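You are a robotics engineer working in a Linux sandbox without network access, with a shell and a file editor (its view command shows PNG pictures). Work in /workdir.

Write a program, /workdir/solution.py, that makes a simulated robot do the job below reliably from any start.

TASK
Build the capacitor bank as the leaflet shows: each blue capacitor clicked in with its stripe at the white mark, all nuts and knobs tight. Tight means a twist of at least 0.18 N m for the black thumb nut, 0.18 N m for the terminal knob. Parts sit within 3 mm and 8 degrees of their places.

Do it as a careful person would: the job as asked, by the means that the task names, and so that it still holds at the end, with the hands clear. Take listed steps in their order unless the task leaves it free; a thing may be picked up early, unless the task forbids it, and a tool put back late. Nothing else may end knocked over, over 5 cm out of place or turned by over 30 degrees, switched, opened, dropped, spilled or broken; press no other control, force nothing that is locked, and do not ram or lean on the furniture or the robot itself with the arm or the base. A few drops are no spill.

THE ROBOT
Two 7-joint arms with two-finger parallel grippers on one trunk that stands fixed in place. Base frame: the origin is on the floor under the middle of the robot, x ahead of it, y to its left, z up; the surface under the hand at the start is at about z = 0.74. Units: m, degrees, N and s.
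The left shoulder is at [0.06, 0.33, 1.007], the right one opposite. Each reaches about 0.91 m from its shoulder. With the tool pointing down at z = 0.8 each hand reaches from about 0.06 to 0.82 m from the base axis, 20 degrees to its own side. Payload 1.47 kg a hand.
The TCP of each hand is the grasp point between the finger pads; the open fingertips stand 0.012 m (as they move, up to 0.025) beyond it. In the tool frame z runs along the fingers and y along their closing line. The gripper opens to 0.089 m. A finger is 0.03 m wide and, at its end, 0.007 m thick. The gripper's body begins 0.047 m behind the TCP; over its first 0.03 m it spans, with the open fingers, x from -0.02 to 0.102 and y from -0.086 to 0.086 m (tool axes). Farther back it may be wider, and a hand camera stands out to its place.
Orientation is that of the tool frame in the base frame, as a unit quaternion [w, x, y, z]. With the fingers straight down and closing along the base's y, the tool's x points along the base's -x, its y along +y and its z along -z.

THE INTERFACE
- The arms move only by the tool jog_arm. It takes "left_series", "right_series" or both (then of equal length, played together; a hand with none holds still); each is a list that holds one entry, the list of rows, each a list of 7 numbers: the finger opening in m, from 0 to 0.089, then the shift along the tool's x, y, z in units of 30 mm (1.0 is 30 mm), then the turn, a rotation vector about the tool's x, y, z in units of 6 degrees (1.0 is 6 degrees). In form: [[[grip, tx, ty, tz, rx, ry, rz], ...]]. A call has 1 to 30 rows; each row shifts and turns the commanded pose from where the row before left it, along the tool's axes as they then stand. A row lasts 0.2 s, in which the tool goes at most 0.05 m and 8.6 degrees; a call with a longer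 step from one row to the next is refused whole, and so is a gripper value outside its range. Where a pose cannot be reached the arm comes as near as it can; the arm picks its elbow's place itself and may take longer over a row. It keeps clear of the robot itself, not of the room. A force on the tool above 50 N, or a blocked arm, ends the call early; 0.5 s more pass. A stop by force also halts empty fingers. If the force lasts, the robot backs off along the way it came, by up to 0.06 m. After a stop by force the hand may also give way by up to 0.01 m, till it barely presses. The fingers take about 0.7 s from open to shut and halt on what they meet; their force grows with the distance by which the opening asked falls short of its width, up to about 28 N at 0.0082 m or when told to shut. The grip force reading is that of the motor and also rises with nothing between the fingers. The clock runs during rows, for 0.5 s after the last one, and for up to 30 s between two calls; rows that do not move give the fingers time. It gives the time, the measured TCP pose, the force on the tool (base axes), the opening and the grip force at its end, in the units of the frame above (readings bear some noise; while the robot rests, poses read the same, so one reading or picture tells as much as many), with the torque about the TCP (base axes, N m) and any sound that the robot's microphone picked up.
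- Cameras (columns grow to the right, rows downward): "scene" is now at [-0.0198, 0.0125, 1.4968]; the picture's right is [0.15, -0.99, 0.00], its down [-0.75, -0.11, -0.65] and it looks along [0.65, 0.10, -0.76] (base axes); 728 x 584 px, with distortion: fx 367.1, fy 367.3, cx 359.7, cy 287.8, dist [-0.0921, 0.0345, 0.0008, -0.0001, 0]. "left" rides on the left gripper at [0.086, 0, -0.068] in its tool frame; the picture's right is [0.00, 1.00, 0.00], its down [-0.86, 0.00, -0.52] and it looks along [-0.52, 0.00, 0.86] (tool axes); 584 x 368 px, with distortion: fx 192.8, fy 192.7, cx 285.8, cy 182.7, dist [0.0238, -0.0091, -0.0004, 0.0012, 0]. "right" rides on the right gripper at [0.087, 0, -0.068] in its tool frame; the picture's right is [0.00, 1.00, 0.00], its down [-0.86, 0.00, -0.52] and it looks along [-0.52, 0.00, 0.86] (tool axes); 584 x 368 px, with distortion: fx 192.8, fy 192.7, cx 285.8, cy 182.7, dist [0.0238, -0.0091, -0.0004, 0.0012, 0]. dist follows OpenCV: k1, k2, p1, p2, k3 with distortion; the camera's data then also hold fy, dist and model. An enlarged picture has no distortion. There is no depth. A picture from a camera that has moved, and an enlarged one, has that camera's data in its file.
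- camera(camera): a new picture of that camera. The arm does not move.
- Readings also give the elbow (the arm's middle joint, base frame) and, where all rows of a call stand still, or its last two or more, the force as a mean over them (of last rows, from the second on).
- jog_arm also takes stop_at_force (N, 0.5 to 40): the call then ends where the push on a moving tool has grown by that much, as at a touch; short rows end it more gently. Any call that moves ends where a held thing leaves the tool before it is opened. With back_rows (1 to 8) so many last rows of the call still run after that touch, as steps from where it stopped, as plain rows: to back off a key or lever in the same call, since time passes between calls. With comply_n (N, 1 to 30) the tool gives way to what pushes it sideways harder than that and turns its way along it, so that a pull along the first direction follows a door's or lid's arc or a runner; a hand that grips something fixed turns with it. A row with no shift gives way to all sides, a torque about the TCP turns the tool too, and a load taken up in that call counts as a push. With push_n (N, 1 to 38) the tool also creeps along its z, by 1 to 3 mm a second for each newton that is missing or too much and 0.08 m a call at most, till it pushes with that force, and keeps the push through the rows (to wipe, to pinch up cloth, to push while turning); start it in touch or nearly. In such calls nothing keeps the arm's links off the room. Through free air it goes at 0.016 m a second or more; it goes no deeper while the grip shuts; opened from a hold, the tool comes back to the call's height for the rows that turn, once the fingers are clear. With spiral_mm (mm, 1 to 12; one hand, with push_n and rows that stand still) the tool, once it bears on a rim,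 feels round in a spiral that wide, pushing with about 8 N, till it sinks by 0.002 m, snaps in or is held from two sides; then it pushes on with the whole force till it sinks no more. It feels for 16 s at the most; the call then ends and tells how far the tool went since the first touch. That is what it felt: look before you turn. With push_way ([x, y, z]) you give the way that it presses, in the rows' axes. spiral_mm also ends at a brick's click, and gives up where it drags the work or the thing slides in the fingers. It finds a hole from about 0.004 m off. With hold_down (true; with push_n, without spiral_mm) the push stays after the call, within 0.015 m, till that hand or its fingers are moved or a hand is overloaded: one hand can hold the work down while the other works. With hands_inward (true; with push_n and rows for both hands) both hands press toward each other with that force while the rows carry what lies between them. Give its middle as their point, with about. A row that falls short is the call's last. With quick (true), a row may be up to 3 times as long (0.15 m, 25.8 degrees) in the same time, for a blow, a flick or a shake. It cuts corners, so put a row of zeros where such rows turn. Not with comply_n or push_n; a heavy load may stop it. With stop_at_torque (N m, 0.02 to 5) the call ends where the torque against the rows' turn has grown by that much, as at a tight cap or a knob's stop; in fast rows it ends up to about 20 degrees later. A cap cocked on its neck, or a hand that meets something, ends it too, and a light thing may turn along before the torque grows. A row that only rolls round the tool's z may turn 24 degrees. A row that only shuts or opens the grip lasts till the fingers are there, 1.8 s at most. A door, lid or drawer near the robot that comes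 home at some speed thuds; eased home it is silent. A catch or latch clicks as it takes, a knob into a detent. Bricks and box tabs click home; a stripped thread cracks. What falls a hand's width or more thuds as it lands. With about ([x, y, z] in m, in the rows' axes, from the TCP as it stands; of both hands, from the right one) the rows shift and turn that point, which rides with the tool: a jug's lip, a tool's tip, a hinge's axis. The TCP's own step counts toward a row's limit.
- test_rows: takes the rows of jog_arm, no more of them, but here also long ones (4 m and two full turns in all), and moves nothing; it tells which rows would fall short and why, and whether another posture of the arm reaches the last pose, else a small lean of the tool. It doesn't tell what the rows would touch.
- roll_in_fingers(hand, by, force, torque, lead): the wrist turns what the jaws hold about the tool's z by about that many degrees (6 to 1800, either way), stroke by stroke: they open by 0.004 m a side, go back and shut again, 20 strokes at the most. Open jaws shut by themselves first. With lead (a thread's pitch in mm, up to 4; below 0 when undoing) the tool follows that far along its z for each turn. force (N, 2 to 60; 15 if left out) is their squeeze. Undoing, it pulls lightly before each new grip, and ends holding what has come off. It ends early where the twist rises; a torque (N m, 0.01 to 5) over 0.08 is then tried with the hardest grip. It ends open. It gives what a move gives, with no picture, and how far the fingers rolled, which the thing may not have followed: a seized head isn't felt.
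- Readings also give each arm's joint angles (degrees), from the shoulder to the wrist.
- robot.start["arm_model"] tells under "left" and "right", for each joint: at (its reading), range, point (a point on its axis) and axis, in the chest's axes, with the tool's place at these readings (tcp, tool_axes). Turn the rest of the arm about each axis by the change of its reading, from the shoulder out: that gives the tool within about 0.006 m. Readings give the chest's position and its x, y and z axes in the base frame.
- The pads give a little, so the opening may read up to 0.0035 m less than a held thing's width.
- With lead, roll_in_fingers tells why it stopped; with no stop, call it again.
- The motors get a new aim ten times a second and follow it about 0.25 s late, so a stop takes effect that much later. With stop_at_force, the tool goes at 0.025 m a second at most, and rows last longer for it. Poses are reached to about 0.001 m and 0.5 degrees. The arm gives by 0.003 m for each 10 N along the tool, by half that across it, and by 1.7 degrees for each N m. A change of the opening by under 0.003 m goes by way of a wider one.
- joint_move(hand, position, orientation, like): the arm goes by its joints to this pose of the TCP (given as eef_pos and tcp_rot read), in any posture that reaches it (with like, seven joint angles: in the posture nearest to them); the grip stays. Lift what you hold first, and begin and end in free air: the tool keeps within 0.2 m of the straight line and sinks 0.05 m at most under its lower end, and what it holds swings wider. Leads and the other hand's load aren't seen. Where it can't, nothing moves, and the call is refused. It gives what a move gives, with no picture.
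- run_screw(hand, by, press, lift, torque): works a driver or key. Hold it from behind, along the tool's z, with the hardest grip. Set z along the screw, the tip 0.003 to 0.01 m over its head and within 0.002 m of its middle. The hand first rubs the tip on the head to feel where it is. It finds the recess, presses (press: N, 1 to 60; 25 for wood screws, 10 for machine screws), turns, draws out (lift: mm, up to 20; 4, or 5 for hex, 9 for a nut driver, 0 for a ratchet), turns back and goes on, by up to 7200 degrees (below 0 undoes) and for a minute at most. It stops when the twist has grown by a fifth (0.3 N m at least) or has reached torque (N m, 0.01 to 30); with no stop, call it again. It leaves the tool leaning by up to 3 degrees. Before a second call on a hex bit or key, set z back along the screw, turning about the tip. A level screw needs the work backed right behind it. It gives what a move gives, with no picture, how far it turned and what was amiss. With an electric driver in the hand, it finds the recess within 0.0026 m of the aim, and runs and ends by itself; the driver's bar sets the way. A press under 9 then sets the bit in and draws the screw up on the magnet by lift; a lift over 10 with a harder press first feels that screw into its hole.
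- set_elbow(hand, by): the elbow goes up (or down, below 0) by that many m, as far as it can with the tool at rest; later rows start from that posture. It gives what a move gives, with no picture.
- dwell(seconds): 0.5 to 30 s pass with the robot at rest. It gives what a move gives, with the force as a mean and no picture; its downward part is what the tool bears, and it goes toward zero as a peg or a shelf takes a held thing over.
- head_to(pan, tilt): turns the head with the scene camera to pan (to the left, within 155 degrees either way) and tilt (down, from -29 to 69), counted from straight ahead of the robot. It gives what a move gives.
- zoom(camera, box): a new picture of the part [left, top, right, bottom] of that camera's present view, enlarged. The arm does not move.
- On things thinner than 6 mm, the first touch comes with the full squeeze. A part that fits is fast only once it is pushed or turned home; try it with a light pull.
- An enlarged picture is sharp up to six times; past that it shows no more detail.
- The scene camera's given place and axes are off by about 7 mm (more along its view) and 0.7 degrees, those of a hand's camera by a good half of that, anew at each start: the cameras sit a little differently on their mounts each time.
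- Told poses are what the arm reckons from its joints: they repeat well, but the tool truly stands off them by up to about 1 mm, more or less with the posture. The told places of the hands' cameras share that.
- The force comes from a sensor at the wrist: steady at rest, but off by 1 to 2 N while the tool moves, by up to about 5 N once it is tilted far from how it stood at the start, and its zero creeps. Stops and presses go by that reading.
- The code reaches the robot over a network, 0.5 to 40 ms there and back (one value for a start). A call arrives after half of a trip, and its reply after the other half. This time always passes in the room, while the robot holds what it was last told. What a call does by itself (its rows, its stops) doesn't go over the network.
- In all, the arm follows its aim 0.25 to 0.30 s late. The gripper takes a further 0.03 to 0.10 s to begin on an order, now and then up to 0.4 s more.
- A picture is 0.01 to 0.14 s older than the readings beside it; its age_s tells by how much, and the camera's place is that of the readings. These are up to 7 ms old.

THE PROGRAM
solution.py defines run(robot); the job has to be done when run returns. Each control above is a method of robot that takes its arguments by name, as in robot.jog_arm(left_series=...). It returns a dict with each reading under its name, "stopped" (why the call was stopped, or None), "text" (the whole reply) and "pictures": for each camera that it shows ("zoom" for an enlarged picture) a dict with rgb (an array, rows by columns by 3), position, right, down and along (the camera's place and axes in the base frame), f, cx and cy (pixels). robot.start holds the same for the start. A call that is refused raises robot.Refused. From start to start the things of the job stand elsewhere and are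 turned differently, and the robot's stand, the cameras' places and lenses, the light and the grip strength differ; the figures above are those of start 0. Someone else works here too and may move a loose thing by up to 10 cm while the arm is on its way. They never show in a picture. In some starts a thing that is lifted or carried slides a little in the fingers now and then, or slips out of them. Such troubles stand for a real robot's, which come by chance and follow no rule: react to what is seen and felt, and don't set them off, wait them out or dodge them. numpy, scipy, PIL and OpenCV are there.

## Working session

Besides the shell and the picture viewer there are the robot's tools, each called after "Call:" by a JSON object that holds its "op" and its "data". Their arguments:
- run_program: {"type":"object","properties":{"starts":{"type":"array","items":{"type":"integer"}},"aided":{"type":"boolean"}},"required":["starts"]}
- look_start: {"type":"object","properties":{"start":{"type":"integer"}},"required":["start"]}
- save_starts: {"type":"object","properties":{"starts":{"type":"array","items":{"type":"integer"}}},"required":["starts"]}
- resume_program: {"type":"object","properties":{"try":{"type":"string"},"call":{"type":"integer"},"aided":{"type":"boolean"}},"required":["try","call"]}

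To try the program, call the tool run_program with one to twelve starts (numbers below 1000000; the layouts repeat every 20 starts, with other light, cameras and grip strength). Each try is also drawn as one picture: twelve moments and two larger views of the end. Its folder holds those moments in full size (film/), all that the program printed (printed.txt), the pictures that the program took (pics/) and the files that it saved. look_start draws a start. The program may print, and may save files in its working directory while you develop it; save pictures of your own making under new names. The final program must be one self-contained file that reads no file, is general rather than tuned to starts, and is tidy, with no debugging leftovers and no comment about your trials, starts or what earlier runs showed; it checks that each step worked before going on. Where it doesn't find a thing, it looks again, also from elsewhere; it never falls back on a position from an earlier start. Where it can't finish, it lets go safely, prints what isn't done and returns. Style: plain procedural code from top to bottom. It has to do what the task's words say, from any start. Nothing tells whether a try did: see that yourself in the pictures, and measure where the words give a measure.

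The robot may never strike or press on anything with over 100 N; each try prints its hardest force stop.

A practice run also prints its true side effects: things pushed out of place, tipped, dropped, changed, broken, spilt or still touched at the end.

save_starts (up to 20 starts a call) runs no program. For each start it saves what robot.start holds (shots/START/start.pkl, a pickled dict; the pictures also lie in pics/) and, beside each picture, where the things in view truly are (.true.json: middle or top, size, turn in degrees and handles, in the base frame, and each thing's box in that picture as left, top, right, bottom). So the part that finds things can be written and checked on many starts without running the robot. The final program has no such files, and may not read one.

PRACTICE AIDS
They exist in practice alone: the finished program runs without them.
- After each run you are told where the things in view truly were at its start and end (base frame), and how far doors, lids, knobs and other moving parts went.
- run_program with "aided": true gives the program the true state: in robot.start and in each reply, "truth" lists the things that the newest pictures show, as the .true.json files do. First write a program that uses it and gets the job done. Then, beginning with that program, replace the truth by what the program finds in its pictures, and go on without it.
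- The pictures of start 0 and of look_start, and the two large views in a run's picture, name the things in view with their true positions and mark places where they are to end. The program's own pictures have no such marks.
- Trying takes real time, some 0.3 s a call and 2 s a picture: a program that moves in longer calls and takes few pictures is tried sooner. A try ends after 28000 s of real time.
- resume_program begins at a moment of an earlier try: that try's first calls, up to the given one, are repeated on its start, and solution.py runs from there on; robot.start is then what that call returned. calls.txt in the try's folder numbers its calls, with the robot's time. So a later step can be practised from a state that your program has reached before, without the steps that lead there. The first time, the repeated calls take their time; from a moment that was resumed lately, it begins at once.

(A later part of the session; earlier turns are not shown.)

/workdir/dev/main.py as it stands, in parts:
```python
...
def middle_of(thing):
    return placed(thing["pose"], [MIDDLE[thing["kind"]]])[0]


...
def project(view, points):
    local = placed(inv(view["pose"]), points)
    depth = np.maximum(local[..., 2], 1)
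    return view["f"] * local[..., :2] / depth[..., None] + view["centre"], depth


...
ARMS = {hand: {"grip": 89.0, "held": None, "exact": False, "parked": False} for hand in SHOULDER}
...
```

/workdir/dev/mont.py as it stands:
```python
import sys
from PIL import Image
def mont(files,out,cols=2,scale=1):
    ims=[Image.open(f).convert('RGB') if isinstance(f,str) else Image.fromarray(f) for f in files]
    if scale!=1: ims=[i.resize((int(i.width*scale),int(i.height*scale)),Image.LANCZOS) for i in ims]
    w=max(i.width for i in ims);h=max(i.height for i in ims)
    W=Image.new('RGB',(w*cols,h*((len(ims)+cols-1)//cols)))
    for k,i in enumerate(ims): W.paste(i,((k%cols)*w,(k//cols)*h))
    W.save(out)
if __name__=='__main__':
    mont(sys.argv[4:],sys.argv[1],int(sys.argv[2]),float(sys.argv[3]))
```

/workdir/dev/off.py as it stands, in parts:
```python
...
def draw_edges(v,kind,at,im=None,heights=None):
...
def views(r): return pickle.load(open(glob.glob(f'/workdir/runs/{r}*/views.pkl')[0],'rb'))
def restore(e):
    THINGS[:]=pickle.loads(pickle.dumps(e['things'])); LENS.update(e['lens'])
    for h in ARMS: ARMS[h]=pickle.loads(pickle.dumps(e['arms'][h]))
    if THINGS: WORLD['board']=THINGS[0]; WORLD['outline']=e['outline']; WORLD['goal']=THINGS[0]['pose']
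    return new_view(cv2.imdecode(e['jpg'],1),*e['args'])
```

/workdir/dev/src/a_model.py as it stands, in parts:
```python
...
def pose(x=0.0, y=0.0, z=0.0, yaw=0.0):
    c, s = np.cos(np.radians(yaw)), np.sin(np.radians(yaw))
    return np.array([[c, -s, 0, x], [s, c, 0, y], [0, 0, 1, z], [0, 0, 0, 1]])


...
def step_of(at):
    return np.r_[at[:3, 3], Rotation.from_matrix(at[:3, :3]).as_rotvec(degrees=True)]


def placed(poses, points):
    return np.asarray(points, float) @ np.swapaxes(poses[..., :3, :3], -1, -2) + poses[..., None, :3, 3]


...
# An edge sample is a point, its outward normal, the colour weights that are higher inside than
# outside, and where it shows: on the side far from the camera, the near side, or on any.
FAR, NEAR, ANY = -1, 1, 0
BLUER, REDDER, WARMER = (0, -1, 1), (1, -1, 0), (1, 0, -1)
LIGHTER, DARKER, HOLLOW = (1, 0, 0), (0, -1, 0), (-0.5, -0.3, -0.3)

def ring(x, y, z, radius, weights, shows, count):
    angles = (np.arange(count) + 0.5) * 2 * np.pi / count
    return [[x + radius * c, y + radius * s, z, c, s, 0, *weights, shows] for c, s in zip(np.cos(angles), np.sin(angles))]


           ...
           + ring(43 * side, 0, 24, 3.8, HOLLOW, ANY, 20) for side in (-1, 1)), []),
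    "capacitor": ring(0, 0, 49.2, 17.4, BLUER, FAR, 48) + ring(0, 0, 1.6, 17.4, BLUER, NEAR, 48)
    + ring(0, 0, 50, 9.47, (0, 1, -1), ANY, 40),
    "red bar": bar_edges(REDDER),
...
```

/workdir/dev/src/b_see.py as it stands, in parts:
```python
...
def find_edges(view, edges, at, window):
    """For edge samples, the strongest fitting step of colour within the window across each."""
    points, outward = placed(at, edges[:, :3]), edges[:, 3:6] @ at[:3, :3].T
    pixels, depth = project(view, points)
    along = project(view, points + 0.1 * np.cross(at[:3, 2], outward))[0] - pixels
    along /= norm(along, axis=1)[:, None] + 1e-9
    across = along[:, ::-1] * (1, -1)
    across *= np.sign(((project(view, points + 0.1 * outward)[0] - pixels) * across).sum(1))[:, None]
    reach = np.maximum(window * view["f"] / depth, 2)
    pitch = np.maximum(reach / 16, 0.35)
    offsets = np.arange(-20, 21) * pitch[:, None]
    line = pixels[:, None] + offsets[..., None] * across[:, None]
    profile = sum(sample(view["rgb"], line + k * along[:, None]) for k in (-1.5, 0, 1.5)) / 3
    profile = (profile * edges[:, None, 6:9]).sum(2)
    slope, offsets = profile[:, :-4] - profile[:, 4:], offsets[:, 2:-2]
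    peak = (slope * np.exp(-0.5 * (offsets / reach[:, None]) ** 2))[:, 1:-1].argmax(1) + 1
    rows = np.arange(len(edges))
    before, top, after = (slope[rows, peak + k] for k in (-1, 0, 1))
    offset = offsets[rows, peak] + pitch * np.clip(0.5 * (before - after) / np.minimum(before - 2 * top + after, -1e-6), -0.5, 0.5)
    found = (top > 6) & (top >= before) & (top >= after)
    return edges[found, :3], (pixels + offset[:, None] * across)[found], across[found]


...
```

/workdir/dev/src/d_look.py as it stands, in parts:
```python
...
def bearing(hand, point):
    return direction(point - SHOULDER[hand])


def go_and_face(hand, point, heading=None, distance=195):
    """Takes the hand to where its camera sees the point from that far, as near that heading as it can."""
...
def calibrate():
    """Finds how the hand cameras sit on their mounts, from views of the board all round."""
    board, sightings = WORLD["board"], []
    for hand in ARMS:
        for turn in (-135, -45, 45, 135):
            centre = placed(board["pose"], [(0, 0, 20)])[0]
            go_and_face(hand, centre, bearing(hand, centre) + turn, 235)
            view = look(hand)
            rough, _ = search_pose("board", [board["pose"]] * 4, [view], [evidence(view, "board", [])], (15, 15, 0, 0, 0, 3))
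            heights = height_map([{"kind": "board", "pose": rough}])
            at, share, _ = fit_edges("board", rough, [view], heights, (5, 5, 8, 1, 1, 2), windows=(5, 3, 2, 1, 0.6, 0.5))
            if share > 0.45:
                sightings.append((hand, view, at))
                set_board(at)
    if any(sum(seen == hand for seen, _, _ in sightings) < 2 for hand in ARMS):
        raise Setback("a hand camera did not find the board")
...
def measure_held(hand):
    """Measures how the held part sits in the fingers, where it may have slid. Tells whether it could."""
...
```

```bash
cd /workdir/dev; sed -n 262,318p src/e_work.py; grep -n "def height_at" -A22 src/b_see.py; cat v.py off.py
```

```text
        goal = WORLD["board"]["pose"] @ rest @ inv(held["grasp"])
        if lean_of(goal) < 168 or norm((goal - arm["aim"])[:2, 3]) > 15:
            raise Setback(f"the {kind} or the board has shifted too far")
        entry = raised(goal, fitting["entry"] - fitting["rest"] + 3)
        if arm["aim"][2, 3] > entry[2, 3] + 25:
            glide(hand, [raised(goal, arm["aim"][2, 3] - goal[2, 3])])
        offset = home_in(hand, entry)
        WORLD["heard"].clear()
        glide(hand, [offset @ raised(goal, -2 - 0.3 * fitting["force"])], stop_at_force=fitting["force"])
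        if not clicked() and underside(hand) > fitting["rest"] + fitting["slack"]:
            measure_held(hand)
        if attempt and not clicked() and underside(hand) > fitting["rest"] + fitting["slack"]:
            glide(hand, [arm["aim"]] * 3, push_n=8, spiral_mm=3)
        down = underside(hand) < fitting["rest"] + fitting["slack"]
        if kind == "capacitor" and not clicked() and underside(hand) < fitting["entry"] - 1:
            glide(hand, [arm["aim"]] * 6, push_n=18)
        if clicked() if kind == "capacitor" else down:
            return
        glide(hand, [raised(arm["aim"], fitting["entry"] + 8 - underside(hand))])
    raise Setback(f"the {kind} does not go in")


def measure_seated(hand, thing, seat):
    """The part's step from this pose on the board, as the hand's camera sees it now, or None if it isn't there."""
    kind = thing["kind"]
    if not sight_board(look(hand)):
        return None
    expected = WORLD["board"]["pose"] @ seat
    view = look(hand, placed(expected, CORNERS[kind]))
    heights = height_map([other for other in things_but(thing) if corners_of(other)[:, 2].min() > seat[2, 3]])
    doubt = (0.5, 0.5, 3, 1, 1, 0.01) if kind in ROUND else (1.5, 1.5, 2, 2, 2, 2)
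    at, share, _ = max((fit_edges(kind, raised(expected, lift), [view], heights, doubt, windows=(2, 1, 0.5, 0.5))
                        for lift in (0, 3, 6)), key=lambda fit: fit[1])
    if kind == "capacitor":
        turned, contrast = turned_to_stripe(view, at)
        at = turned_to_cross(view, turned if contrast > 0.15 else at)
    return step_of(inv(expected) @ at) if share > 0.35 else None


def screw_down(hand, seat):
    """Rolls the nut or knob that the hand holds on its stud until it is tight and down."""
    arm = ARMS[hand]
    kind, arm["held"] = arm["held"]["kind"], None
    thing = {"kind": kind, "pose": WORLD["board"]["pose"] @ seat}
    THINGS.append(thing)
    for by in (450, 1800, 1800, 1800, 1800, 1800):
        stopped = call("roll_in_fingers", hand=hand, by=by, lead=1, torque=TORQUE)["stopped"]
        arm["aim"], arm["exact"], arm["grip"] = told(hand), False, opening(hand)
        step = measure_seated(hand, thing, seat)
        if step is None:
            raise Setback(f"the {kind} is not on its stud")
        thing["pose"] = WORLD["board"]["pose"] @ raised(seat, step[2])
        if stopped and step[2] < 1.5:
            return thing
        home_in(hand, pose(*thing["pose"][:3, 3]) @ fitting_grip(kind, heading_of(arm["aim"]), "rolling tips"))
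    raise Setback(f"the {kind} does not go tight")

85:def height_at(heights, points):
86-    cells = np.clip((points[..., :2] - GRID_LOW).round().astype(int), 0, np.array(GRID_SHAPE[::-1]) - 1)
87-    return heights[cells[..., 1], cells[..., 0]]
88-
89-
90-def in_sight(view, points, heights):
91-    """Which points are in the picture with nothing before them. Low things like the cups don't count."""
92-    pixels, _ = project(view, points)
93-    rays = view["pose"][:3, 3] - points
94-    path = points[:, None] + (rays / norm(rays, axis=1)[:, None])[:, None] * np.arange(3, 90, 2)[:, None]
95-    blocked = (height_at(heights, path) > np.maximum(path[..., 2], 25)).any(1)
96-    return in_picture(view, pixels, 4) & ~blocked & (sample(view["open"], pixels[None])[0] > 0.9)
97-
98-
99-# ---------------------------------------------------------------- finding things by their colours
100-
101-ALIKE = {"copper": ("copper", "yellow"), "yellow": ("copper", "yellow"), "black": ("black", "white"), "white": ("black", "white")}
102-
103-
104-def evidence(view, kind, others):
105-    """For each colour of this kind, a map that is 1 where it shows and no other thing explains it, -1 on bare ground."""
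106-    shares, own = view["colours"], [COLOURS[k] for k in np.unique(SKIN[kind][:, 7].astype(int))]
107-    ground = sum(shares[colour] for colour in ("mat", "green") if colour not in own)
from off import *
# v.py run i,j,k-l [cols] [scale] [raw]: pictures (numbered as "#" after taking) with the things known at the next picture
V=views(sys.argv[1]); ii=[]
for p in sys.argv[2].split(','): a=list(map(int,p.split('-'))); ii+=range(a[0],a[-1]+1)
ims=[]
for i in ii:
    v=restore(V[i-1]); n=V[min(i,len(V)-1)]; th=list(n['things'])
    th+=[{'kind':a['held']['kind'],'pose':V[i-1]['told'][h]@a['held']['grasp']} for h,a in n['arms'].items() if a['held'] and V[i-1]['arms'][h]['held']]
    im=draw(v,[] if 'raw' in sys.argv else [t for t in th if t['kind']!='board' or 'board' in sys.argv])
    if im.shape[1]>600: im=cv2.resize(im,(584,int(584*im.shape[0]/im.shape[1])),interpolation=cv2.INTER_AREA) if len(ii)>2 else im
    cv2.putText(im,f"{i} {V[i-1]['tag']} {V[i-1]['t']}",(4,16),0,0.55,(255,255,0),1); ims.append(im)
mont(ims,'/workdir/pics/a.png',int(sys.argv[3]) if len(sys.argv)>3 else 3,float(sys.argv[4]) if len(sys.argv)>4 else 1)
import sys,pickle,glob,cv2,numpy as np,time,types
sys.path.insert(0,'/workdir/dev')
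from mont import mont
np.set_printoptions(precision=2,suppress=True,linewidth=200)
src=''.join(open(f).read() for f in sorted(glob.glob('/workdir/dev/src/*.py')))
open('/workdir/dev/main.py','w').write(src)
import main as M
from main import *
def cam_of(pic): return frame(np.column_stack([pic['right'],pic['down'],pic['along']]),np.array(pic['position'])*1e3-BENCH)
def view_of(pic,cover=()): return new_view(pic['rgb'],cam_of(pic),pic['f'],(pic['cx'],pic['cy']),cover)
PAL=np.array([(0,0,255),(255,0,0),(255,140,0),(255,255,0),(120,0,160),(255,255,255),(0,160,0),(0,90,90)],float)
def classes(v):
    return np.clip(np.einsum('khw,kc->hwc',np.array([v['colours'][c] for c in COLOURS]),PAL),0,255).astype(np.uint8)
def draw(v,things,im=None,col=(255,0,255)):
    im=np.clip(v['rgb'],0,255).astype(np.uint8).copy() if im is None else im
    for h in hulls_of(things):
        p,d=project(v,h)
        if d.min()>8: cv2.polylines(im,[cv2.convexHull((p*16).round().astype(np.int32))],True,col,1,cv2.LINE_AA,4)
    return im
def draw_edges(v,kind,at,im=None,heights=None):
    im=np.clip(v['rgb'],0,255).astype(np.uint8).copy() if im is None else im
    E=EDGES[kind]; P=placed(at,E[:,:3]); O=E[:,3:6]@at[:3,:3].T
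    ok=(((v['pose'][:3,3]-P)*O).sum(1)*E[:,9]>=0)&in_sight(v,P,height_map([]) if heights is None else heights)
    for u in project(v,P[ok])[0]: cv2.circle(im,(int(u[0]*16),int(u[1]*16)),20,(255,0,255),-1,cv2.LINE_AA,4)
    if ok.any():
        p,t,a=find_edges(v,E[ok],at,0.5); u,d=project(v,placed(at,p))
        for q,m,z in zip(u,((t-u)*a).sum(1),d):
            if abs(m)<2*max(.15*v['f']/z,.45): cv2.circle(im,(int(q[0]*16),int(q[1]*16)),20,(0,255,0),-1,cv2.LINE_AA,4)
    return im
def show(T): return f"({T[0,3]:.1f},{T[1,3]:.1f},{T[2,3]:.1f}) yaw {direction(T[:2,0]):.1f} lean {lean_of(T):.1f}"
def log(r): return pickle.load(open(glob.glob(f'/workdir/runs/{r}/log.pkl')[0],'rb'))
def views(r): return pickle.load(open(glob.glob(f'/workdir/runs/{r}*/views.pkl')[0],'rb'))
def restore(e):
    THINGS[:]=pickle.loads(pickle.dumps(e['things'])); LENS.update(e['lens'])
    for h in ARMS: ARMS[h]=pickle.loads(pickle.dumps(e['arms'][h]))
    if THINGS: WORLD['board']=THINGS[0]; WORLD['outline']=e['outline']; WORLD['goal']=THINGS[0]['pose']
    return new_view(cv2.imdecode(e['jpg'],1),*e['args'])
```

Call:
{"op": "run_program", "data": {"starts": [1], "aided": true}}

```text
start 1: the program ran to its end; ended at 484 s after 366 calls; force stops 0; side effects: none; picture: runs/018_start1/film.png
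truly, at the start (base frame, m): link board middle [0.533, -0.055, 0.781], turned -96.0 degrees; hold-down strap middle [0.351, -0.132, 0.745], turned -94.0 degrees; sleeved bus bar middle [0.39, 0.205, 0.757], turned -166.0 degrees; sleeved bus bar middle [0.347, -0.358, 0.757], turned 115.0 degrees; snubber capacitor middle [0.505, -0.305, 0.757], turned -73.0 degrees; link capacitor middle [0.557, 0.109, 0.765], turned -71.0 degrees; link capacitor middle [0.582, 0.245, 0.765], turned 176.0 degrees; link capacitor middle [0.732, 0.344, 0.765], turned 60.0 degrees; link capacitor middle [0.364, 0.14, 0.765], turned -5.0 degrees; link capacitor middle [0.488, 0.186, 0.765], turned 137.0 degrees; link capacitor middle [0.415, 0.347, 0.765], turned 154.0 degrees; black thumb nut middle [0.613, -0.26, 0.748], turned -163.0 degrees; terminal knob middle [0.772, -0.317, 0.751], turned -161.0 degrees; black thumb nut middle [0.669, -0.372, 0.748], turned 48.0 degrees; terminal knob middle [0.439, -0.345, 0.751], turned -69.0 degrees; leaflet middle [0.824, -0.033, 0.873], turned -92.0 degrees
truly, at the end (base frame, m): link board middle [0.533, -0.055, 0.781], turned -96.0 degrees; hold-down strap middle [0.351, -0.132, 0.745], turned -94.0 degrees; sleeved bus bar middle [0.39, 0.205, 0.757], turned -166.0 degrees; sleeved bus bar middle [0.347, -0.358, 0.757], turned 115.0 degrees; snubber capacitor middle [0.505, -0.305, 0.757], turned -73.0 degrees; link capacitor middle [0.596, -0.009, 0.779], turned -96.0 degrees; link capacitor middle [0.582, 0.245, 0.765], turned 176.0 degrees; link capacitor middle [0.732, 0.344, 0.765], turned 60.0 degrees; link capacitor middle [0.364, 0.14, 0.765], turned -5.0 degrees; link capacitor middle [0.55, 0.15, 0.765], turned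 -83.0 degrees; link capacitor middle [0.415, 0.347, 0.765], turned 154.0 degrees; black thumb nut middle [0.613, -0.26, 0.748], turned -163.0 degrees; terminal knob middle [0.772, -0.317, 0.751], turned -161.0 degrees; black thumb nut middle [0.669, -0.372, 0.748], turned 48.0 degrees; terminal knob middle [0.439, -0.345, 0.751], turned -69.0 degrees
Setback: the capacitor sits badly in the fingers
Setback: the capacitor sits badly in the fingers
Setback: the capacitor sits badly in the fingers
Setback: the capacitor sits badly in the fingers
Setback: the capacitor sits badly in the fingers
Setback: the capacitor sits badly in the fingers
Setback: the capacitor sits badly in the fingers
Setback: the capacitor sits badly in the fingers
Setback: the capacitor sits badly in the fingers
Setback: the capacitor sits badly in the fingers
Setback: the capacitor sits badly in the fingers
Setback: the capacitor sits badly in the fingers
Setback: the capacitor sits badly in the fingers
Setback: the capacitor sits badly in the fingers
Setback: the capacitor sits badly in the fingers
Setback: the capacitor sits badly in the fingers
Setback: the capacitor sits badly in the fingers
Setback: the capacitor sits badly in the fingers
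Setback: the capacitor sits badly in the fingers
Setback: the capacitor sits badly in the fingers
Setback: the capacitor sits badly in the fingers
Not done: capacitor, capacitor, capacitor, capacitor, capacitor, strap, nut, nut, red bar, blue bar, snubber, red knob, blue knob
sim 484.1 pics 79
```

```bash
cd /workdir; head -80 runs/018_start1/log.txt
```

```text
   55.9 #  9 calibrate  -> None {'left': [-1.74, 1.15, 2.86, -0.24, 1.17, -2.02], 'right': [-7.39, -0.99, 4.28, 0.02, 1.05, -2.0]}(532.3,-54.5,0.0|-94.0,0.0) TRUTH d=[-0.7, 0.5, 0.2] dyaw=2.0 tilt=0 [2.8]
   63.6 # 10 discover strap(353.4,-141.7,0.0|89.0,0.0) snubber(516.8,-307.9,0.0|-73.1,0.0) capacitor(399.0,342.5,0.0|157.5,0.0) capacitor(716.3,352.5,0.0|48.7,0.0)
   63.6 # 10 get_bearings  -> None [20.18, -4.71, 7.05, 0.64, -1.39, -2.03]
      board(532.3,-54.5,0.0|-94.0,0.0) TRUTH d=[-0.7, 0.5, 0.2] dyaw=2.0 tilt=0
      leaflet(821.3,-19.7,0.0|-89.9,0.0)
      strap(353.3,-141.8,0.0|88.9,0.0) TRUTH d=[2.3, -9.8, -0.0] dyaw=-177.1 tilt=0
      snubber(517.1,-307.7,0.0|-71.8,0.0) TRUTH d=[12.1, -2.7, -0.0] dyaw=1.2 tilt=0
      capacitor(399.2,342.5,0.0|156.8,0.0) TRUTH d=[-15.8, -4.4, 0.0] dyaw=2.8 tilt=0
      capacitor(716.3,352.3,0.0|49.3,0.0) TRUTH d=[-15.7, 8.2, 0.0] dyaw=-10.7 tilt=0
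      capacitor(570.1,246.2,0.0|172.6,0.0) TRUTH d=[-11.9, 1.3, 0.0] dyaw=-3.4 tilt=0
      capacitor(478.8,184.2,0.0|138.2,0.0) TRUTH d=[-9.1, -1.8, 0.0] dyaw=1.2 tilt=0
      capacitor(356.9,133.3,0.0|-10.1,0.0) TRUTH d=[-7.1, -6.8, 0.0] dyaw=-5.1 tilt=0
      capacitor(549.9,109.4,0.0|-80.6,0.0) TRUTH d=[-7.2, 0.4, 0.0] dyaw=-9.6 tilt=0
      red bar(406.6,208.6,0.0|-161.8,0.0) TRUTH d=[-11.4, -5.6, 0.0] dyaw=4.2 tilt=0
      blue bar(375.3,-391.6,0.0|120.1,0.0) TRUTH d=[13.5, -8.1, -0.0] dyaw=5.1 tilt=0
      red knob(781.1,-306.1,0.0|-44.9,0.0) TRUTH d=[9.1, 10.9, 0.4] dyaw=116.1 tilt=0
      blue knob(451.8,-348.5,0.0|-41.3,0.0) TRUTH d=[12.8, -3.5, 0.4] dyaw=27.7 tilt=0
      nut(620.8,-255.4,0.0|109.0,0.0) TRUTH d=[7.8, 4.6, 0.0] dyaw=-88.0 tilt=0
      nut(681.2,-364.2,0.0|37.0,0.0) TRUTH d=[12.2, 7.8, -0.0] dyaw=-11.0 tilt=0 [8.1]
   63.6 # 10 board_goal 2 -> (532.3,-54.5,0.0|-94.0,0.0)  [0.1]
   63.6 # 10 > work_on capacitor (-52.0,58.0,14.0|0.0,0.0)
   72.3 # 11 sight_board view False -> False (532.3,-54.5,0.0|-94.0,0.0)share 0.19 doubt [0.52, 0.87, 0.57, 0.1, 0.1, 0.38] [0.0]
   72.3 # 12 inspect right capacitor(556.4,109.5,0.0|-69.0,0.0) 99.39 -> True  TRUTH d=[-0.7, 0.5, 0.1] dyaw=2.0 tilt=0 share 0.60 doubt [0.07, 0.06, 0.01, 0.01, 0.01, 0.01] [0.4]
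   77.0 # 12    jog_arm {'stop_at_force': 5} at (556.6,109.4,36.0|110.7,179.9) F=[-0.1, 0.0, 0.0] w=48.6  {"right joints allow a turn about the tool's z of": [270.0, -100.0]}
   77.9 # 12 take right capacitor(556.4,109.5,0.0|-69.0,0.0) (0.0,0.0,36.3|180.0,180.0) 35 14 -> None w=34.7 [0.0]
   80.3 # 13 measure_held right -> True [1.3, -0.2, 35.2, 1.5, 0.0, 179.8]best 0.36 TRUTH d=[0.7, 1.8, 1.4] dyaw=2.2 tilt=0 [0.1]
   80.3 # 14 sight_board view -> True (534.3,-55.9,0.0|-94.1,0.0)share 0.46 doubt [0.29, 0.31, 0.3, 0.09, 0.1, 0.2] [0.0]
   82.2 # 14    home_in off [-0.54, 0.47] miss [-0.14, -0.33, 0.06]
   83.9 # 14    jog_arm {'stop_at_force': 14} at (595.7,-9.2,49.9|85.5,179.1) F=[0.4, 0.3, 0.4] w=34.7 stopped in row 1 (right hand): the force on the tool changed by as much as was asked; the commanded pose now lies on the row's line, as far along as the tool got {"right joints allow a turn about the tool's z of": [260.0, -110.0], 'heard': 'snap'}
   83.9 # 14 put_in right (-52.0,58.0,14.0|0.0,0.0) -> None under 14.7 [0.2]
   87.8 # 15 sight_board view -> True (533.5,-56.3,0.0|-94.0,0.0)share 0.61 doubt [0.16, 0.22, 0.3, 0.09, 0.1, 0.12] [0.0]
   87.8 # 16 measure_seated right capacitor(596.0,-8.0,14.7|-94.3,0.1) (-52.0,58.0,14.0|0.0,0.0) -> [-0.01, 0.19, 0.25, -0.48, 0.35, -0.0] best 0.61 [0.1]
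   87.8 # 16 work_on  -> None  [0.7]
   87.8 # 16 > work_on capacitor (0.0,58.0,14.0|0.0,0.0)
   91.9 # 17 sight_board view False -> False (533.5,-56.3,0.0|-94.0,0.0)share 0.03 doubt [3.0, 1.64, 0.69, 0.1, 0.1, 1.31] [0.0]
   91.9 # 18 inspect right capacitor(488.1,186.8,0.0|139.3,0.0) -41.44 -> True  TRUTH d=[0.1, 0.8, 0.1] dyaw=2.3 tilt=0 share 0.55 doubt [0.07, 0.07, 0.01, 0.01, 0.01, 0.01] [0.4]
   96.4 # 18    jog_arm {'stop_at_force': 5} at (488.0,186.4,36.0|-40.9,179.8) F=[0.1, 0.0, 0.1] w=48.6  {"right joints allow a turn about the tool's z of": [110.0, -260.0]}
   97.3 # 18 take right capacitor(488.1,186.8,0.0|139.3,0.0) (0.0,0.0,36.3|180.0,180.0) 35 14 -> None w=34.7 [0.0]
  101.9 # 19 measure_held right -> False [-0.3, -0.1, 36.0, 0.1, -0.2, 179.9]best 0.10 TRUTH d=[0.2, -0.5, 0.1] dyaw=1.9 tilt=0 [0.1]
  102.7 # 19 SETBACK the capacitor sits badly in the fingers
  102.7 # 19 > set_down right (550.0,150.0,36.0|100.0,179.9)
  106.9 # 19    jog_arm {'stop_at_force': 2.5} at (549.8,149.8,36.1|100.0,179.7) F=[0.0, 0.3, 0.1] w=34.7 stopped in row 1 (right hand): the force on the tool changed by as much as was asked; the commanded pose now lies on the row's line, as far along as the tool got {"right joints allow a turn about the tool's z of": [250.0, -110.0]}
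  109.7 # 19 set_down  -> None  [0.0]
  109.7 # 19 > work_on capacitor (0.0,58.0,14.0|0.0,0.0)
  110.8 # 20 sight_board view False -> False (533.5,-56.3,0.0|-94.0,0.0)share 0.17 doubt [0.7, 0.99, 0.59, 0.1, 0.1, 0.48] [0.0]
  110.8 # 21 inspect right capacitor(549.5,151.1,-0.0|-79.8,0.0) 100.05 -> True  TRUTH d=[-0.5, 0.1, 0.0] dyaw=2.2 tilt=0 share 0.62 doubt [0.07, 0.07, 0.01, 0.01, 0.01, 0.01] [0.4]
  115.6 # 21    jog_arm {'stop_at_force': 5} at (549.5,150.8,36.8|100.0,179.9) F=[0.3, 0.1, -0.2] w=48.6  {"right joints allow a turn about the tool's z of": [250.0, -110.0]}
  116.8 # 21 take right capacitor(549.5,151.1,-0.0|-79.8,0.0) (0.0,0.0,36.3|180.0,180.0) 35 14 -> None w=34.7 [0.0]
  119.7 # 22 measure_held right -> False [0.4, 0.0, 36.9, 0.1, 0.1, 179.9]best 0.33 TRUTH d=[-0.3, 0.2, -0.4] dyaw=2.0 tilt=0 [0.1]
  120.6 # 22 SETBACK the capacitor sits badly in the fingers
  120.6 # 22 > set_down right (550.0,150.0,36.9|100.0,179.9)
  124.6 # 22    jog_arm {'stop_at_force': 2.5} at (550.4,150.2,36.6|99.8,179.9) F=[0.5, 0.2, 0.2] w=34.7 stopped in row 1 (right hand): the force on the tool changed by as much as was asked; the commanded pose now lies on the row's line, as far along as the tool got {"right joints allow a turn about the tool's z of": [250.0, -110.0]}
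  127.5 # 22 set_down  -> None  [0.0]
  127.5 # 22 > work_on capacitor (0.0,58.0,14.0|0.0,0.0)
  128.6 # 23 sight_board view False -> False (533.5,-56.3,0.0|-94.0,0.0)share 0.22 doubt [0.67, 0.94, 0.57, 0.09, 0.1, 0.39] [0.0]
  128.6 # 24 inspect right capacitor(550.3,150.2,0.0|-79.4,0.0) 99.93 -> True  TRUTH d=[0.2, 0.2, 0.1] dyaw=2.6 tilt=0 share 0.59 doubt [0.07, 0.07, 0.01, 0.01, 0.01, 0.01] [0.5]
  134.0 # 24    jog_arm {'stop_at_force': 5} at (550.8,150.8,37.3|100.4,179.9) F=[0.3, 0.0, -0.1] w=48.6  {"right joints allow a turn about the tool's z of": [250.0, -110.0]}
  135.7 # 24 take right capacitor(550.3,150.2,0.0|-79.4,0.0) (0.0,0.0,36.3|180.0,180.0) 35 14 -> None w=34.7 [0.0]
  139.3 # 25 measure_held right -> False [-0.5, 0.1, 37.4, -0.1, 0.2, 179.9]best 0.33 TRUTH d=[0.0, 0.4, -0.1] dyaw=3.1 tilt=0 [0.1]
  141.0 # 25 SETBACK the capacitor sits badly in the fingers
  141.0 # 25 > set_down right (550.0,150.0,37.4|100.0,179.9)
  145.1 # 25    jog_arm {'stop_at_force': 2.5} at (549.5,151.0,37.7|100.0,179.9) F=[0.2, 0.0, 0.5] w=34.7 stopped in row 1 (right hand): the force on the tool changed by as much as was asked; the commanded pose now lies on the row's line, as far along as the tool got {"right joints allow a turn about the tool's z of": [250.0, -110.0]}
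  147.8 # 25 set_down  -> None  [0.0]
  147.8 # 25 > work_on capacitor (0.0,58.0,14.0|0.0,0.0)
  148.9 # 26 sight_board view False -> False (533.5,-56.3,0.0|-94.0,0.0)share 0.16 doubt [0.72, 0.97, 0.58, 0.1, 0.1, 0.49] [0.0]
  148.9 # 27 inspect right capacitor(549.9,150.6,-0.0|-80.5,0.0) 100.07 -> True  TRUTH d=[-0.1, 0.6, 0.0] dyaw=2.5 tilt=0 share 0.62 doubt [0.07, 0.07, 0.01, 0.01, 0.01, 0.01] [0.4]
  154.2 # 27    jog_arm {'stop_at_force': 5} at (549.8,151.0,36.6|99.5,179.7) F=[0.4, 0.1, -0.3] w=48.6  {"right joints allow a turn about the tool's z of": [250.0, -110.0]}
  156.0 # 27 take right capacitor(549.9,150.6,-0.0|-80.5,0.0) (0.0,0.0,36.3|180.0,180.0) 35 14 -> None w=34.7 [0.0]
  158.9 # 28 measure_held right -> False [-0.4, 0.0, 37.3, 0.4, -0.1, -180.0]best 0.33 TRUTH d=[-0.4, 0.9, 0.4] dyaw=2.9 tilt=0 [0.1]
  159.8 # 28 SETBACK the capacitor sits badly in the fingers
  159.8 # 28 > set_down right (550.0,150.0,37.3|100.0,179.8)
  163.8 # 28    jog_arm {'stop_at_force': 2.5} at (550.2,150.4,37.2|100.1,179.8) F=[0.4, 0.0, 0.3] w=34.7 stopped in row 1 (right hand): the force on the tool changed by as much as was asked; the commanded pose now lies on the row's line, as far along as the tool got {"right joints allow a turn about the tool's z of": [250.0, -110.0]}
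  166.7 # 28 set_down  -> None  [0.0]
  166.7 # 28 > work_on capacitor (0.0,58.0,14.0|0.0,0.0)
  167.9 # 29 sight_board view False -> False (533.5,-56.3,0.0|-94.0,0.0)share 0.14 doubt [0.7, 1.03, 0.62, 0.1, 0.1, 0.64] [0.0]
  167.9 # 30 inspect right capacitor(550.3,149.9,0.0|-79.8,0.0) 100.13 -> True  TRUTH d=[0.3, 0.9, 0.1] dyaw=2.2 tilt=0 share 0.60 doubt [0.07, 0.07, 0.01, 0.01, 0.01, 0.01] [0.5]
  172.6 # 30    jog_arm {'stop_at_force': 5} at (550.2,150.3,36.0|100.1,179.9) F=[0.2, -0.2, 0.2] w=48.6  {"right joints allow a turn about the tool's z of": [250.0, -110.0]}
  173.5 # 30 take right capacitor(550.3,149.9,0.0|-79.8,0.0) (0.0,0.0,36.3|180.0,180.0) 35 14 -> None w=34.7 [0.0]
  177.1 # 31 measure_held right -> False [-0.0, 0.0, 36.1, -0.1, 0.1, 180.0]best 0.27 TRUTH d=[0.1, 0.0, -0.2] dyaw=2.0 tilt=0 [0.1]
  178.0 # 31 SETBACK the capacitor sits badly in the fingers
```

```bash
cd /workdir/dev; python3 v.py 018 2-9 3 1 board
```

```text
(no output)
```

View /workdir/pics/a.png

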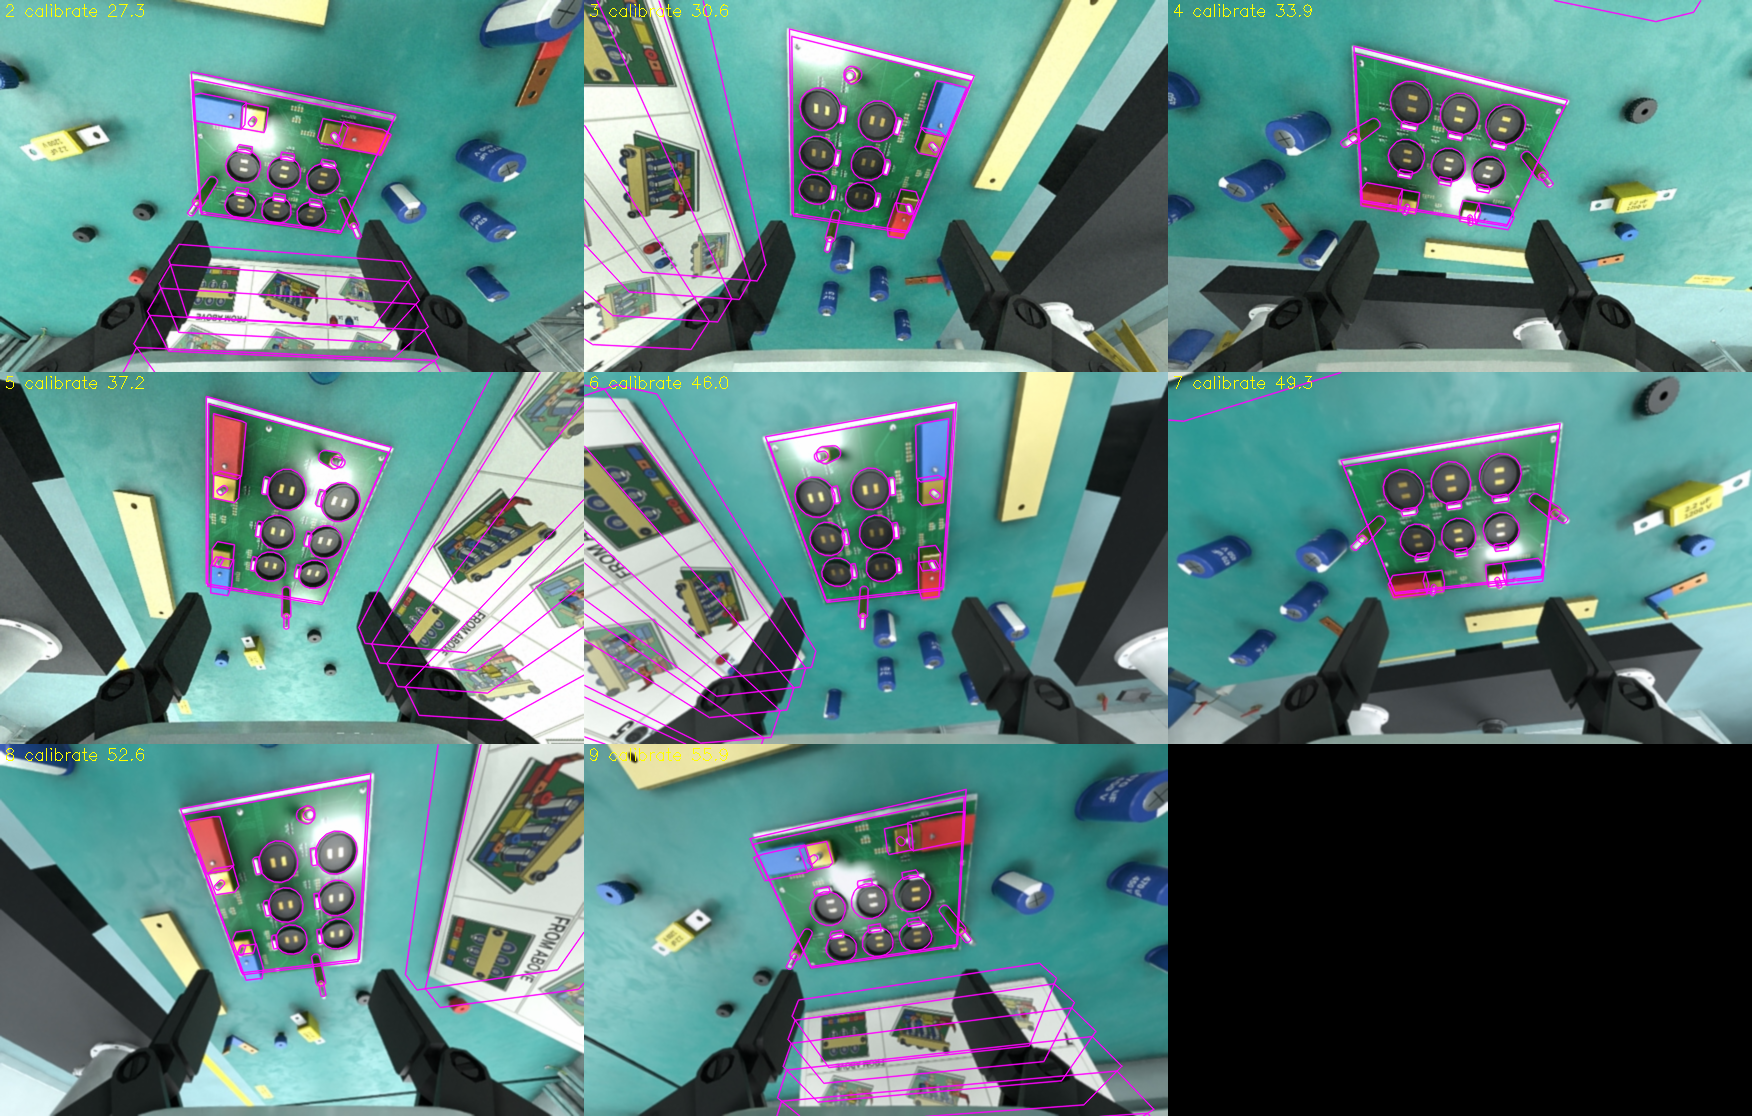

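```bash
cd /workdir/dev; cat > t4.py <<'E'
from off import *
V=views('018'); ims=[]
for i in (13,19,22):
    e=V[i-1]; v=restore(e); h=[h for h in ARMS if ARMS[h]['held']][0]
    at=e['told'][h]@ARMS[h]['held']['grasp']; v['open'][:]=1
    ims.append(draw_edges(v,'capacitor',at))
for i in (12,18,16):
    e=V[i-1]; v=restore(e); th=min(V[i]['things'][1:],key=lambda t:norm(project(v,[middle_of(t)])[0][0]-(292,184))) 
    ims.append(draw_edges(v,'capacitor',th['pose']))
mont(ims,'/workdir/pics/a.png',3,1)
E
python3 t4.py
```

```text
(no output)
```

View /workdir/pics/a.png

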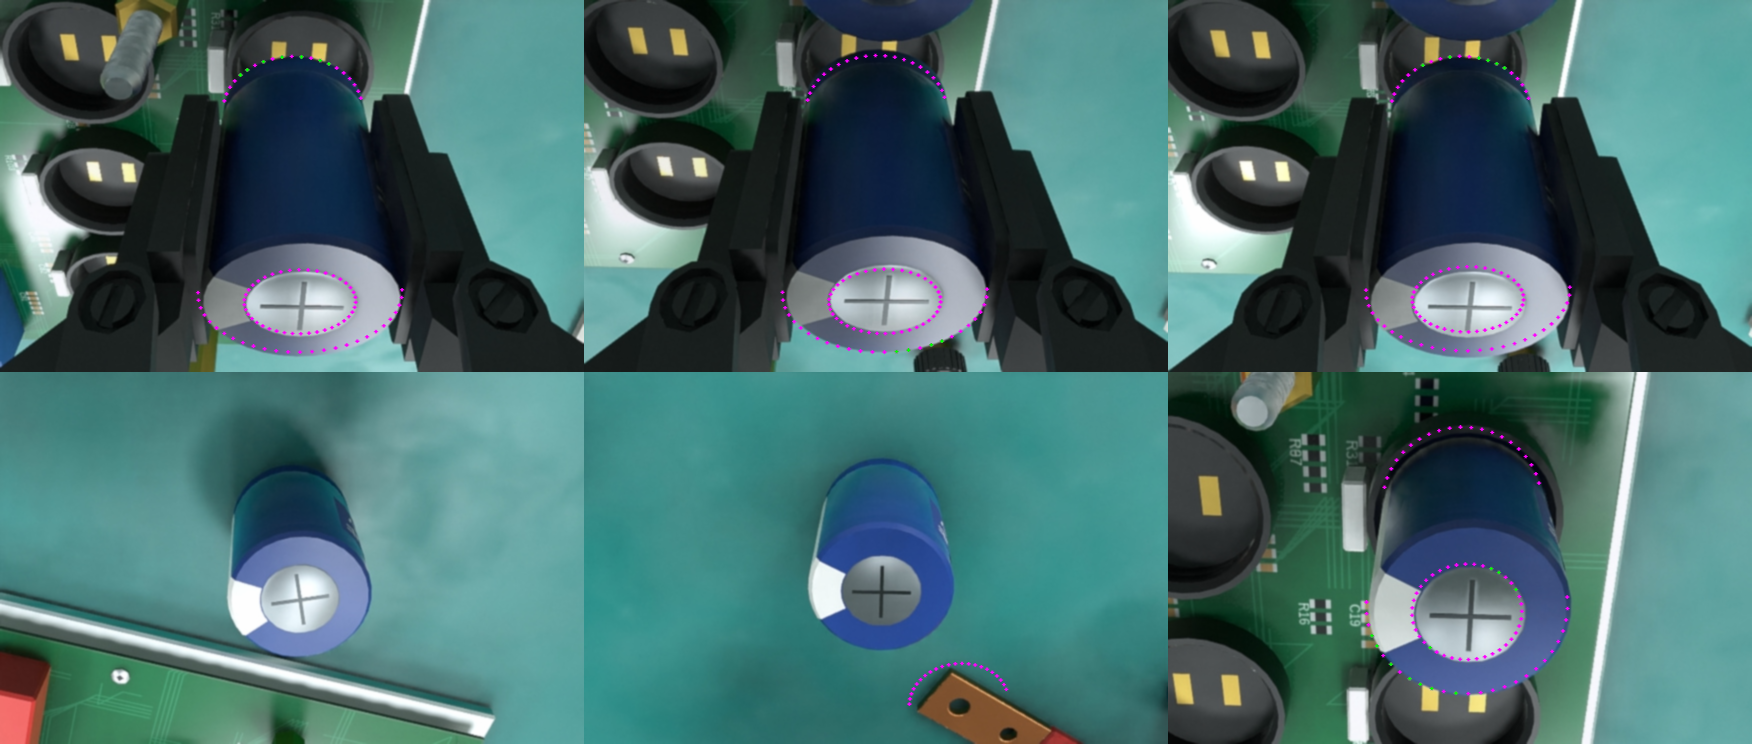

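```bash
cd /workdir/dev; python3 - <<'E'
import re
def sub(f,a,b):
    s=open(f).read(); assert s.count(a)==1,(f,a,s.count(a)); open(f,'w').write(s.replace(a,b))
sub('src/a_model.py','''LIGHTER, DARKER, HOLLOW = (1, 0, 0), (0, -1, 0), (-0.5, -0.3, -0.3)''','''LIGHTER, DARKER, HOLLOW, OTHER = (1, 0, 0), (0, -1, 0), (-0.5, -0.3, -0.3), (0, 0, 0)''')
sub('src/a_model.py','''# outside, and where it shows: on the side far from the camera, the near side, or on any.''','''# outside (OTHER for any change), and where it shows: on the side far from the camera, the near side, or on any.''')
sub('src/a_model.py','''    "capacitor": ring(0, 0, 49.2, 17.4, BLUER, FAR, 48) + ring(0, 0, 1.6, 17.4, BLUER, NEAR, 48)
    + ring(0, 0, 50, 9.47, (0, 1, -1), ANY, 40),''','''    "capacitor": ring(0, 0, 49.2, 17.4, OTHER, FAR, 48) + ring(0, 0, 1.6, 17.4, BLUER, NEAR, 48)
    + ring(0, 0, 50, 16.6, OTHER, NEAR, 40) + ring(0, 0, 50, 9.47, OTHER, ANY, 40),''')
sub('src/b_see.py','''    profile = (profile * edges[:, None, 6:9]).sum(2)
    slope, offsets = profile[:, :-4] - profile[:, 4:], offsets[:, 2:-2]
''','''    change, offsets, weights = profile[:, :-4] - profile[:, 4:], offsets[:, 2:-2], edges[:, None, 6:9]
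    slope = np.where(weights.any(2), (change * weights).sum(2), 0.6 * norm(change, axis=2))
''')
sub('src/d_look.py','''        for turn in (-135, -45, 45, 135):
            centre = placed(board["pose"], [(0, 0, 20)])[0]
            go_and_face(hand, centre, bearing(hand, centre) + turn, 235)
''','''        for turn, aside in ((-135, 95), (-45, -95), (45, 95), (135, -95)):
            heading = bearing(hand, board["pose"][:3, 3]) + turn
            go_and_face(hand, placed(pose(*board["pose"][:2, 3], 20, heading), [(0, aside, 0)])[0], heading, 235)
''')
E
cat > ed.py <<'E'
def sub(f,a,b):
    f='/workdir/dev/src/'+{'a':'a_model','b':'b_see','c':'c_move','d':'d_look','e':'e_work'}.get(f,f)+'.py'
    s=open(f).read(); assert s.count(a)==1,(f,a,s.count(a)); open(f,'w').write(s.replace(a,b))
E
cat > t4.py <<'E'
from off import *
V=views(sys.argv[1]); ims=[]
for i,e in enumerate(V):
    if e['tag']!='measure_held': continue
    if len(ims)>=12: break
    v=restore(e); h=[h for h in ARMS if ARMS[h]['held']][0]
    M.look=lambda *a:v; M.told=lambda h:e['told'][h]
    f=M.fit_edges; sh=[]
    def g(*a): r=f(*a); sh.append(r[1]); return r
    M.fit_edges=g; b=ARMS[h]['held']['grasp']; r=measure_held(h); M.fit_edges=f
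    k=ARMS[h]['held']['kind']
    print(i+1,k,r,len(sh),max(sh),step_of(ARMS[h]['held']['grasp']@inv(b)))
    at=e['told'][h]@ARMS[h]['held']['grasp']
    ims.append(draw_edges(v,k,at))
mont(ims,'/workdir/pics/a.png',3,1)
E
python3 t4.py 018
```

```text
13 capacitor True 8 0.6095238095238096 [ 0.39  0.34 -0.64  0.05 -0.04 -1.  ]
19 capacitor True 24 0.5428571428571428 [-0.9   0.3   0.79  0.03 -1.95 -1.  ]
22 capacitor True 8 0.5904761904761905 [ 0.46  0.26 -1.14  0.04  0.12 -0.  ]
25 capacitor True 8 0.5428571428571428 [ 0.6   0.15 -0.32  0.03 -0.01 -0.  ]
28 capacitor True 8 0.5714285714285714 [ 0.23  0.29 -0.68  0.11 -0.09 -0.  ]
31 capacitor True 8 0.5047619047619047 [ 0.73  0.27 -0.35  0.1  -0.25  0.  ]
34 capacitor True 8 0.5904761904761905 [ 1.01  0.34 -0.08  0.12 -0.03 -0.  ]
37 capacitor True 8 0.5714285714285714 [ 0.54  0.39 -0.63  0.11 -0.09  0.  ]
40 capacitor True 8 0.6 [ 0.41  0.33 -0.4   0.15  0.08 -1.  ]
43 capacitor True 8 0.580952380952381 [ 0.86  0.5  -0.68  0.11 -0.02 -1.  ]
46 capacitor True 8 0.5142857142857142 [ 0.87  0.18 -0.66 -0.03 -0.15 -1.  ]
49 capacitor True 8 0.5333333333333333 [ 0.45  0.36 -0.35  0.08 -0.11 -1.  ]
```

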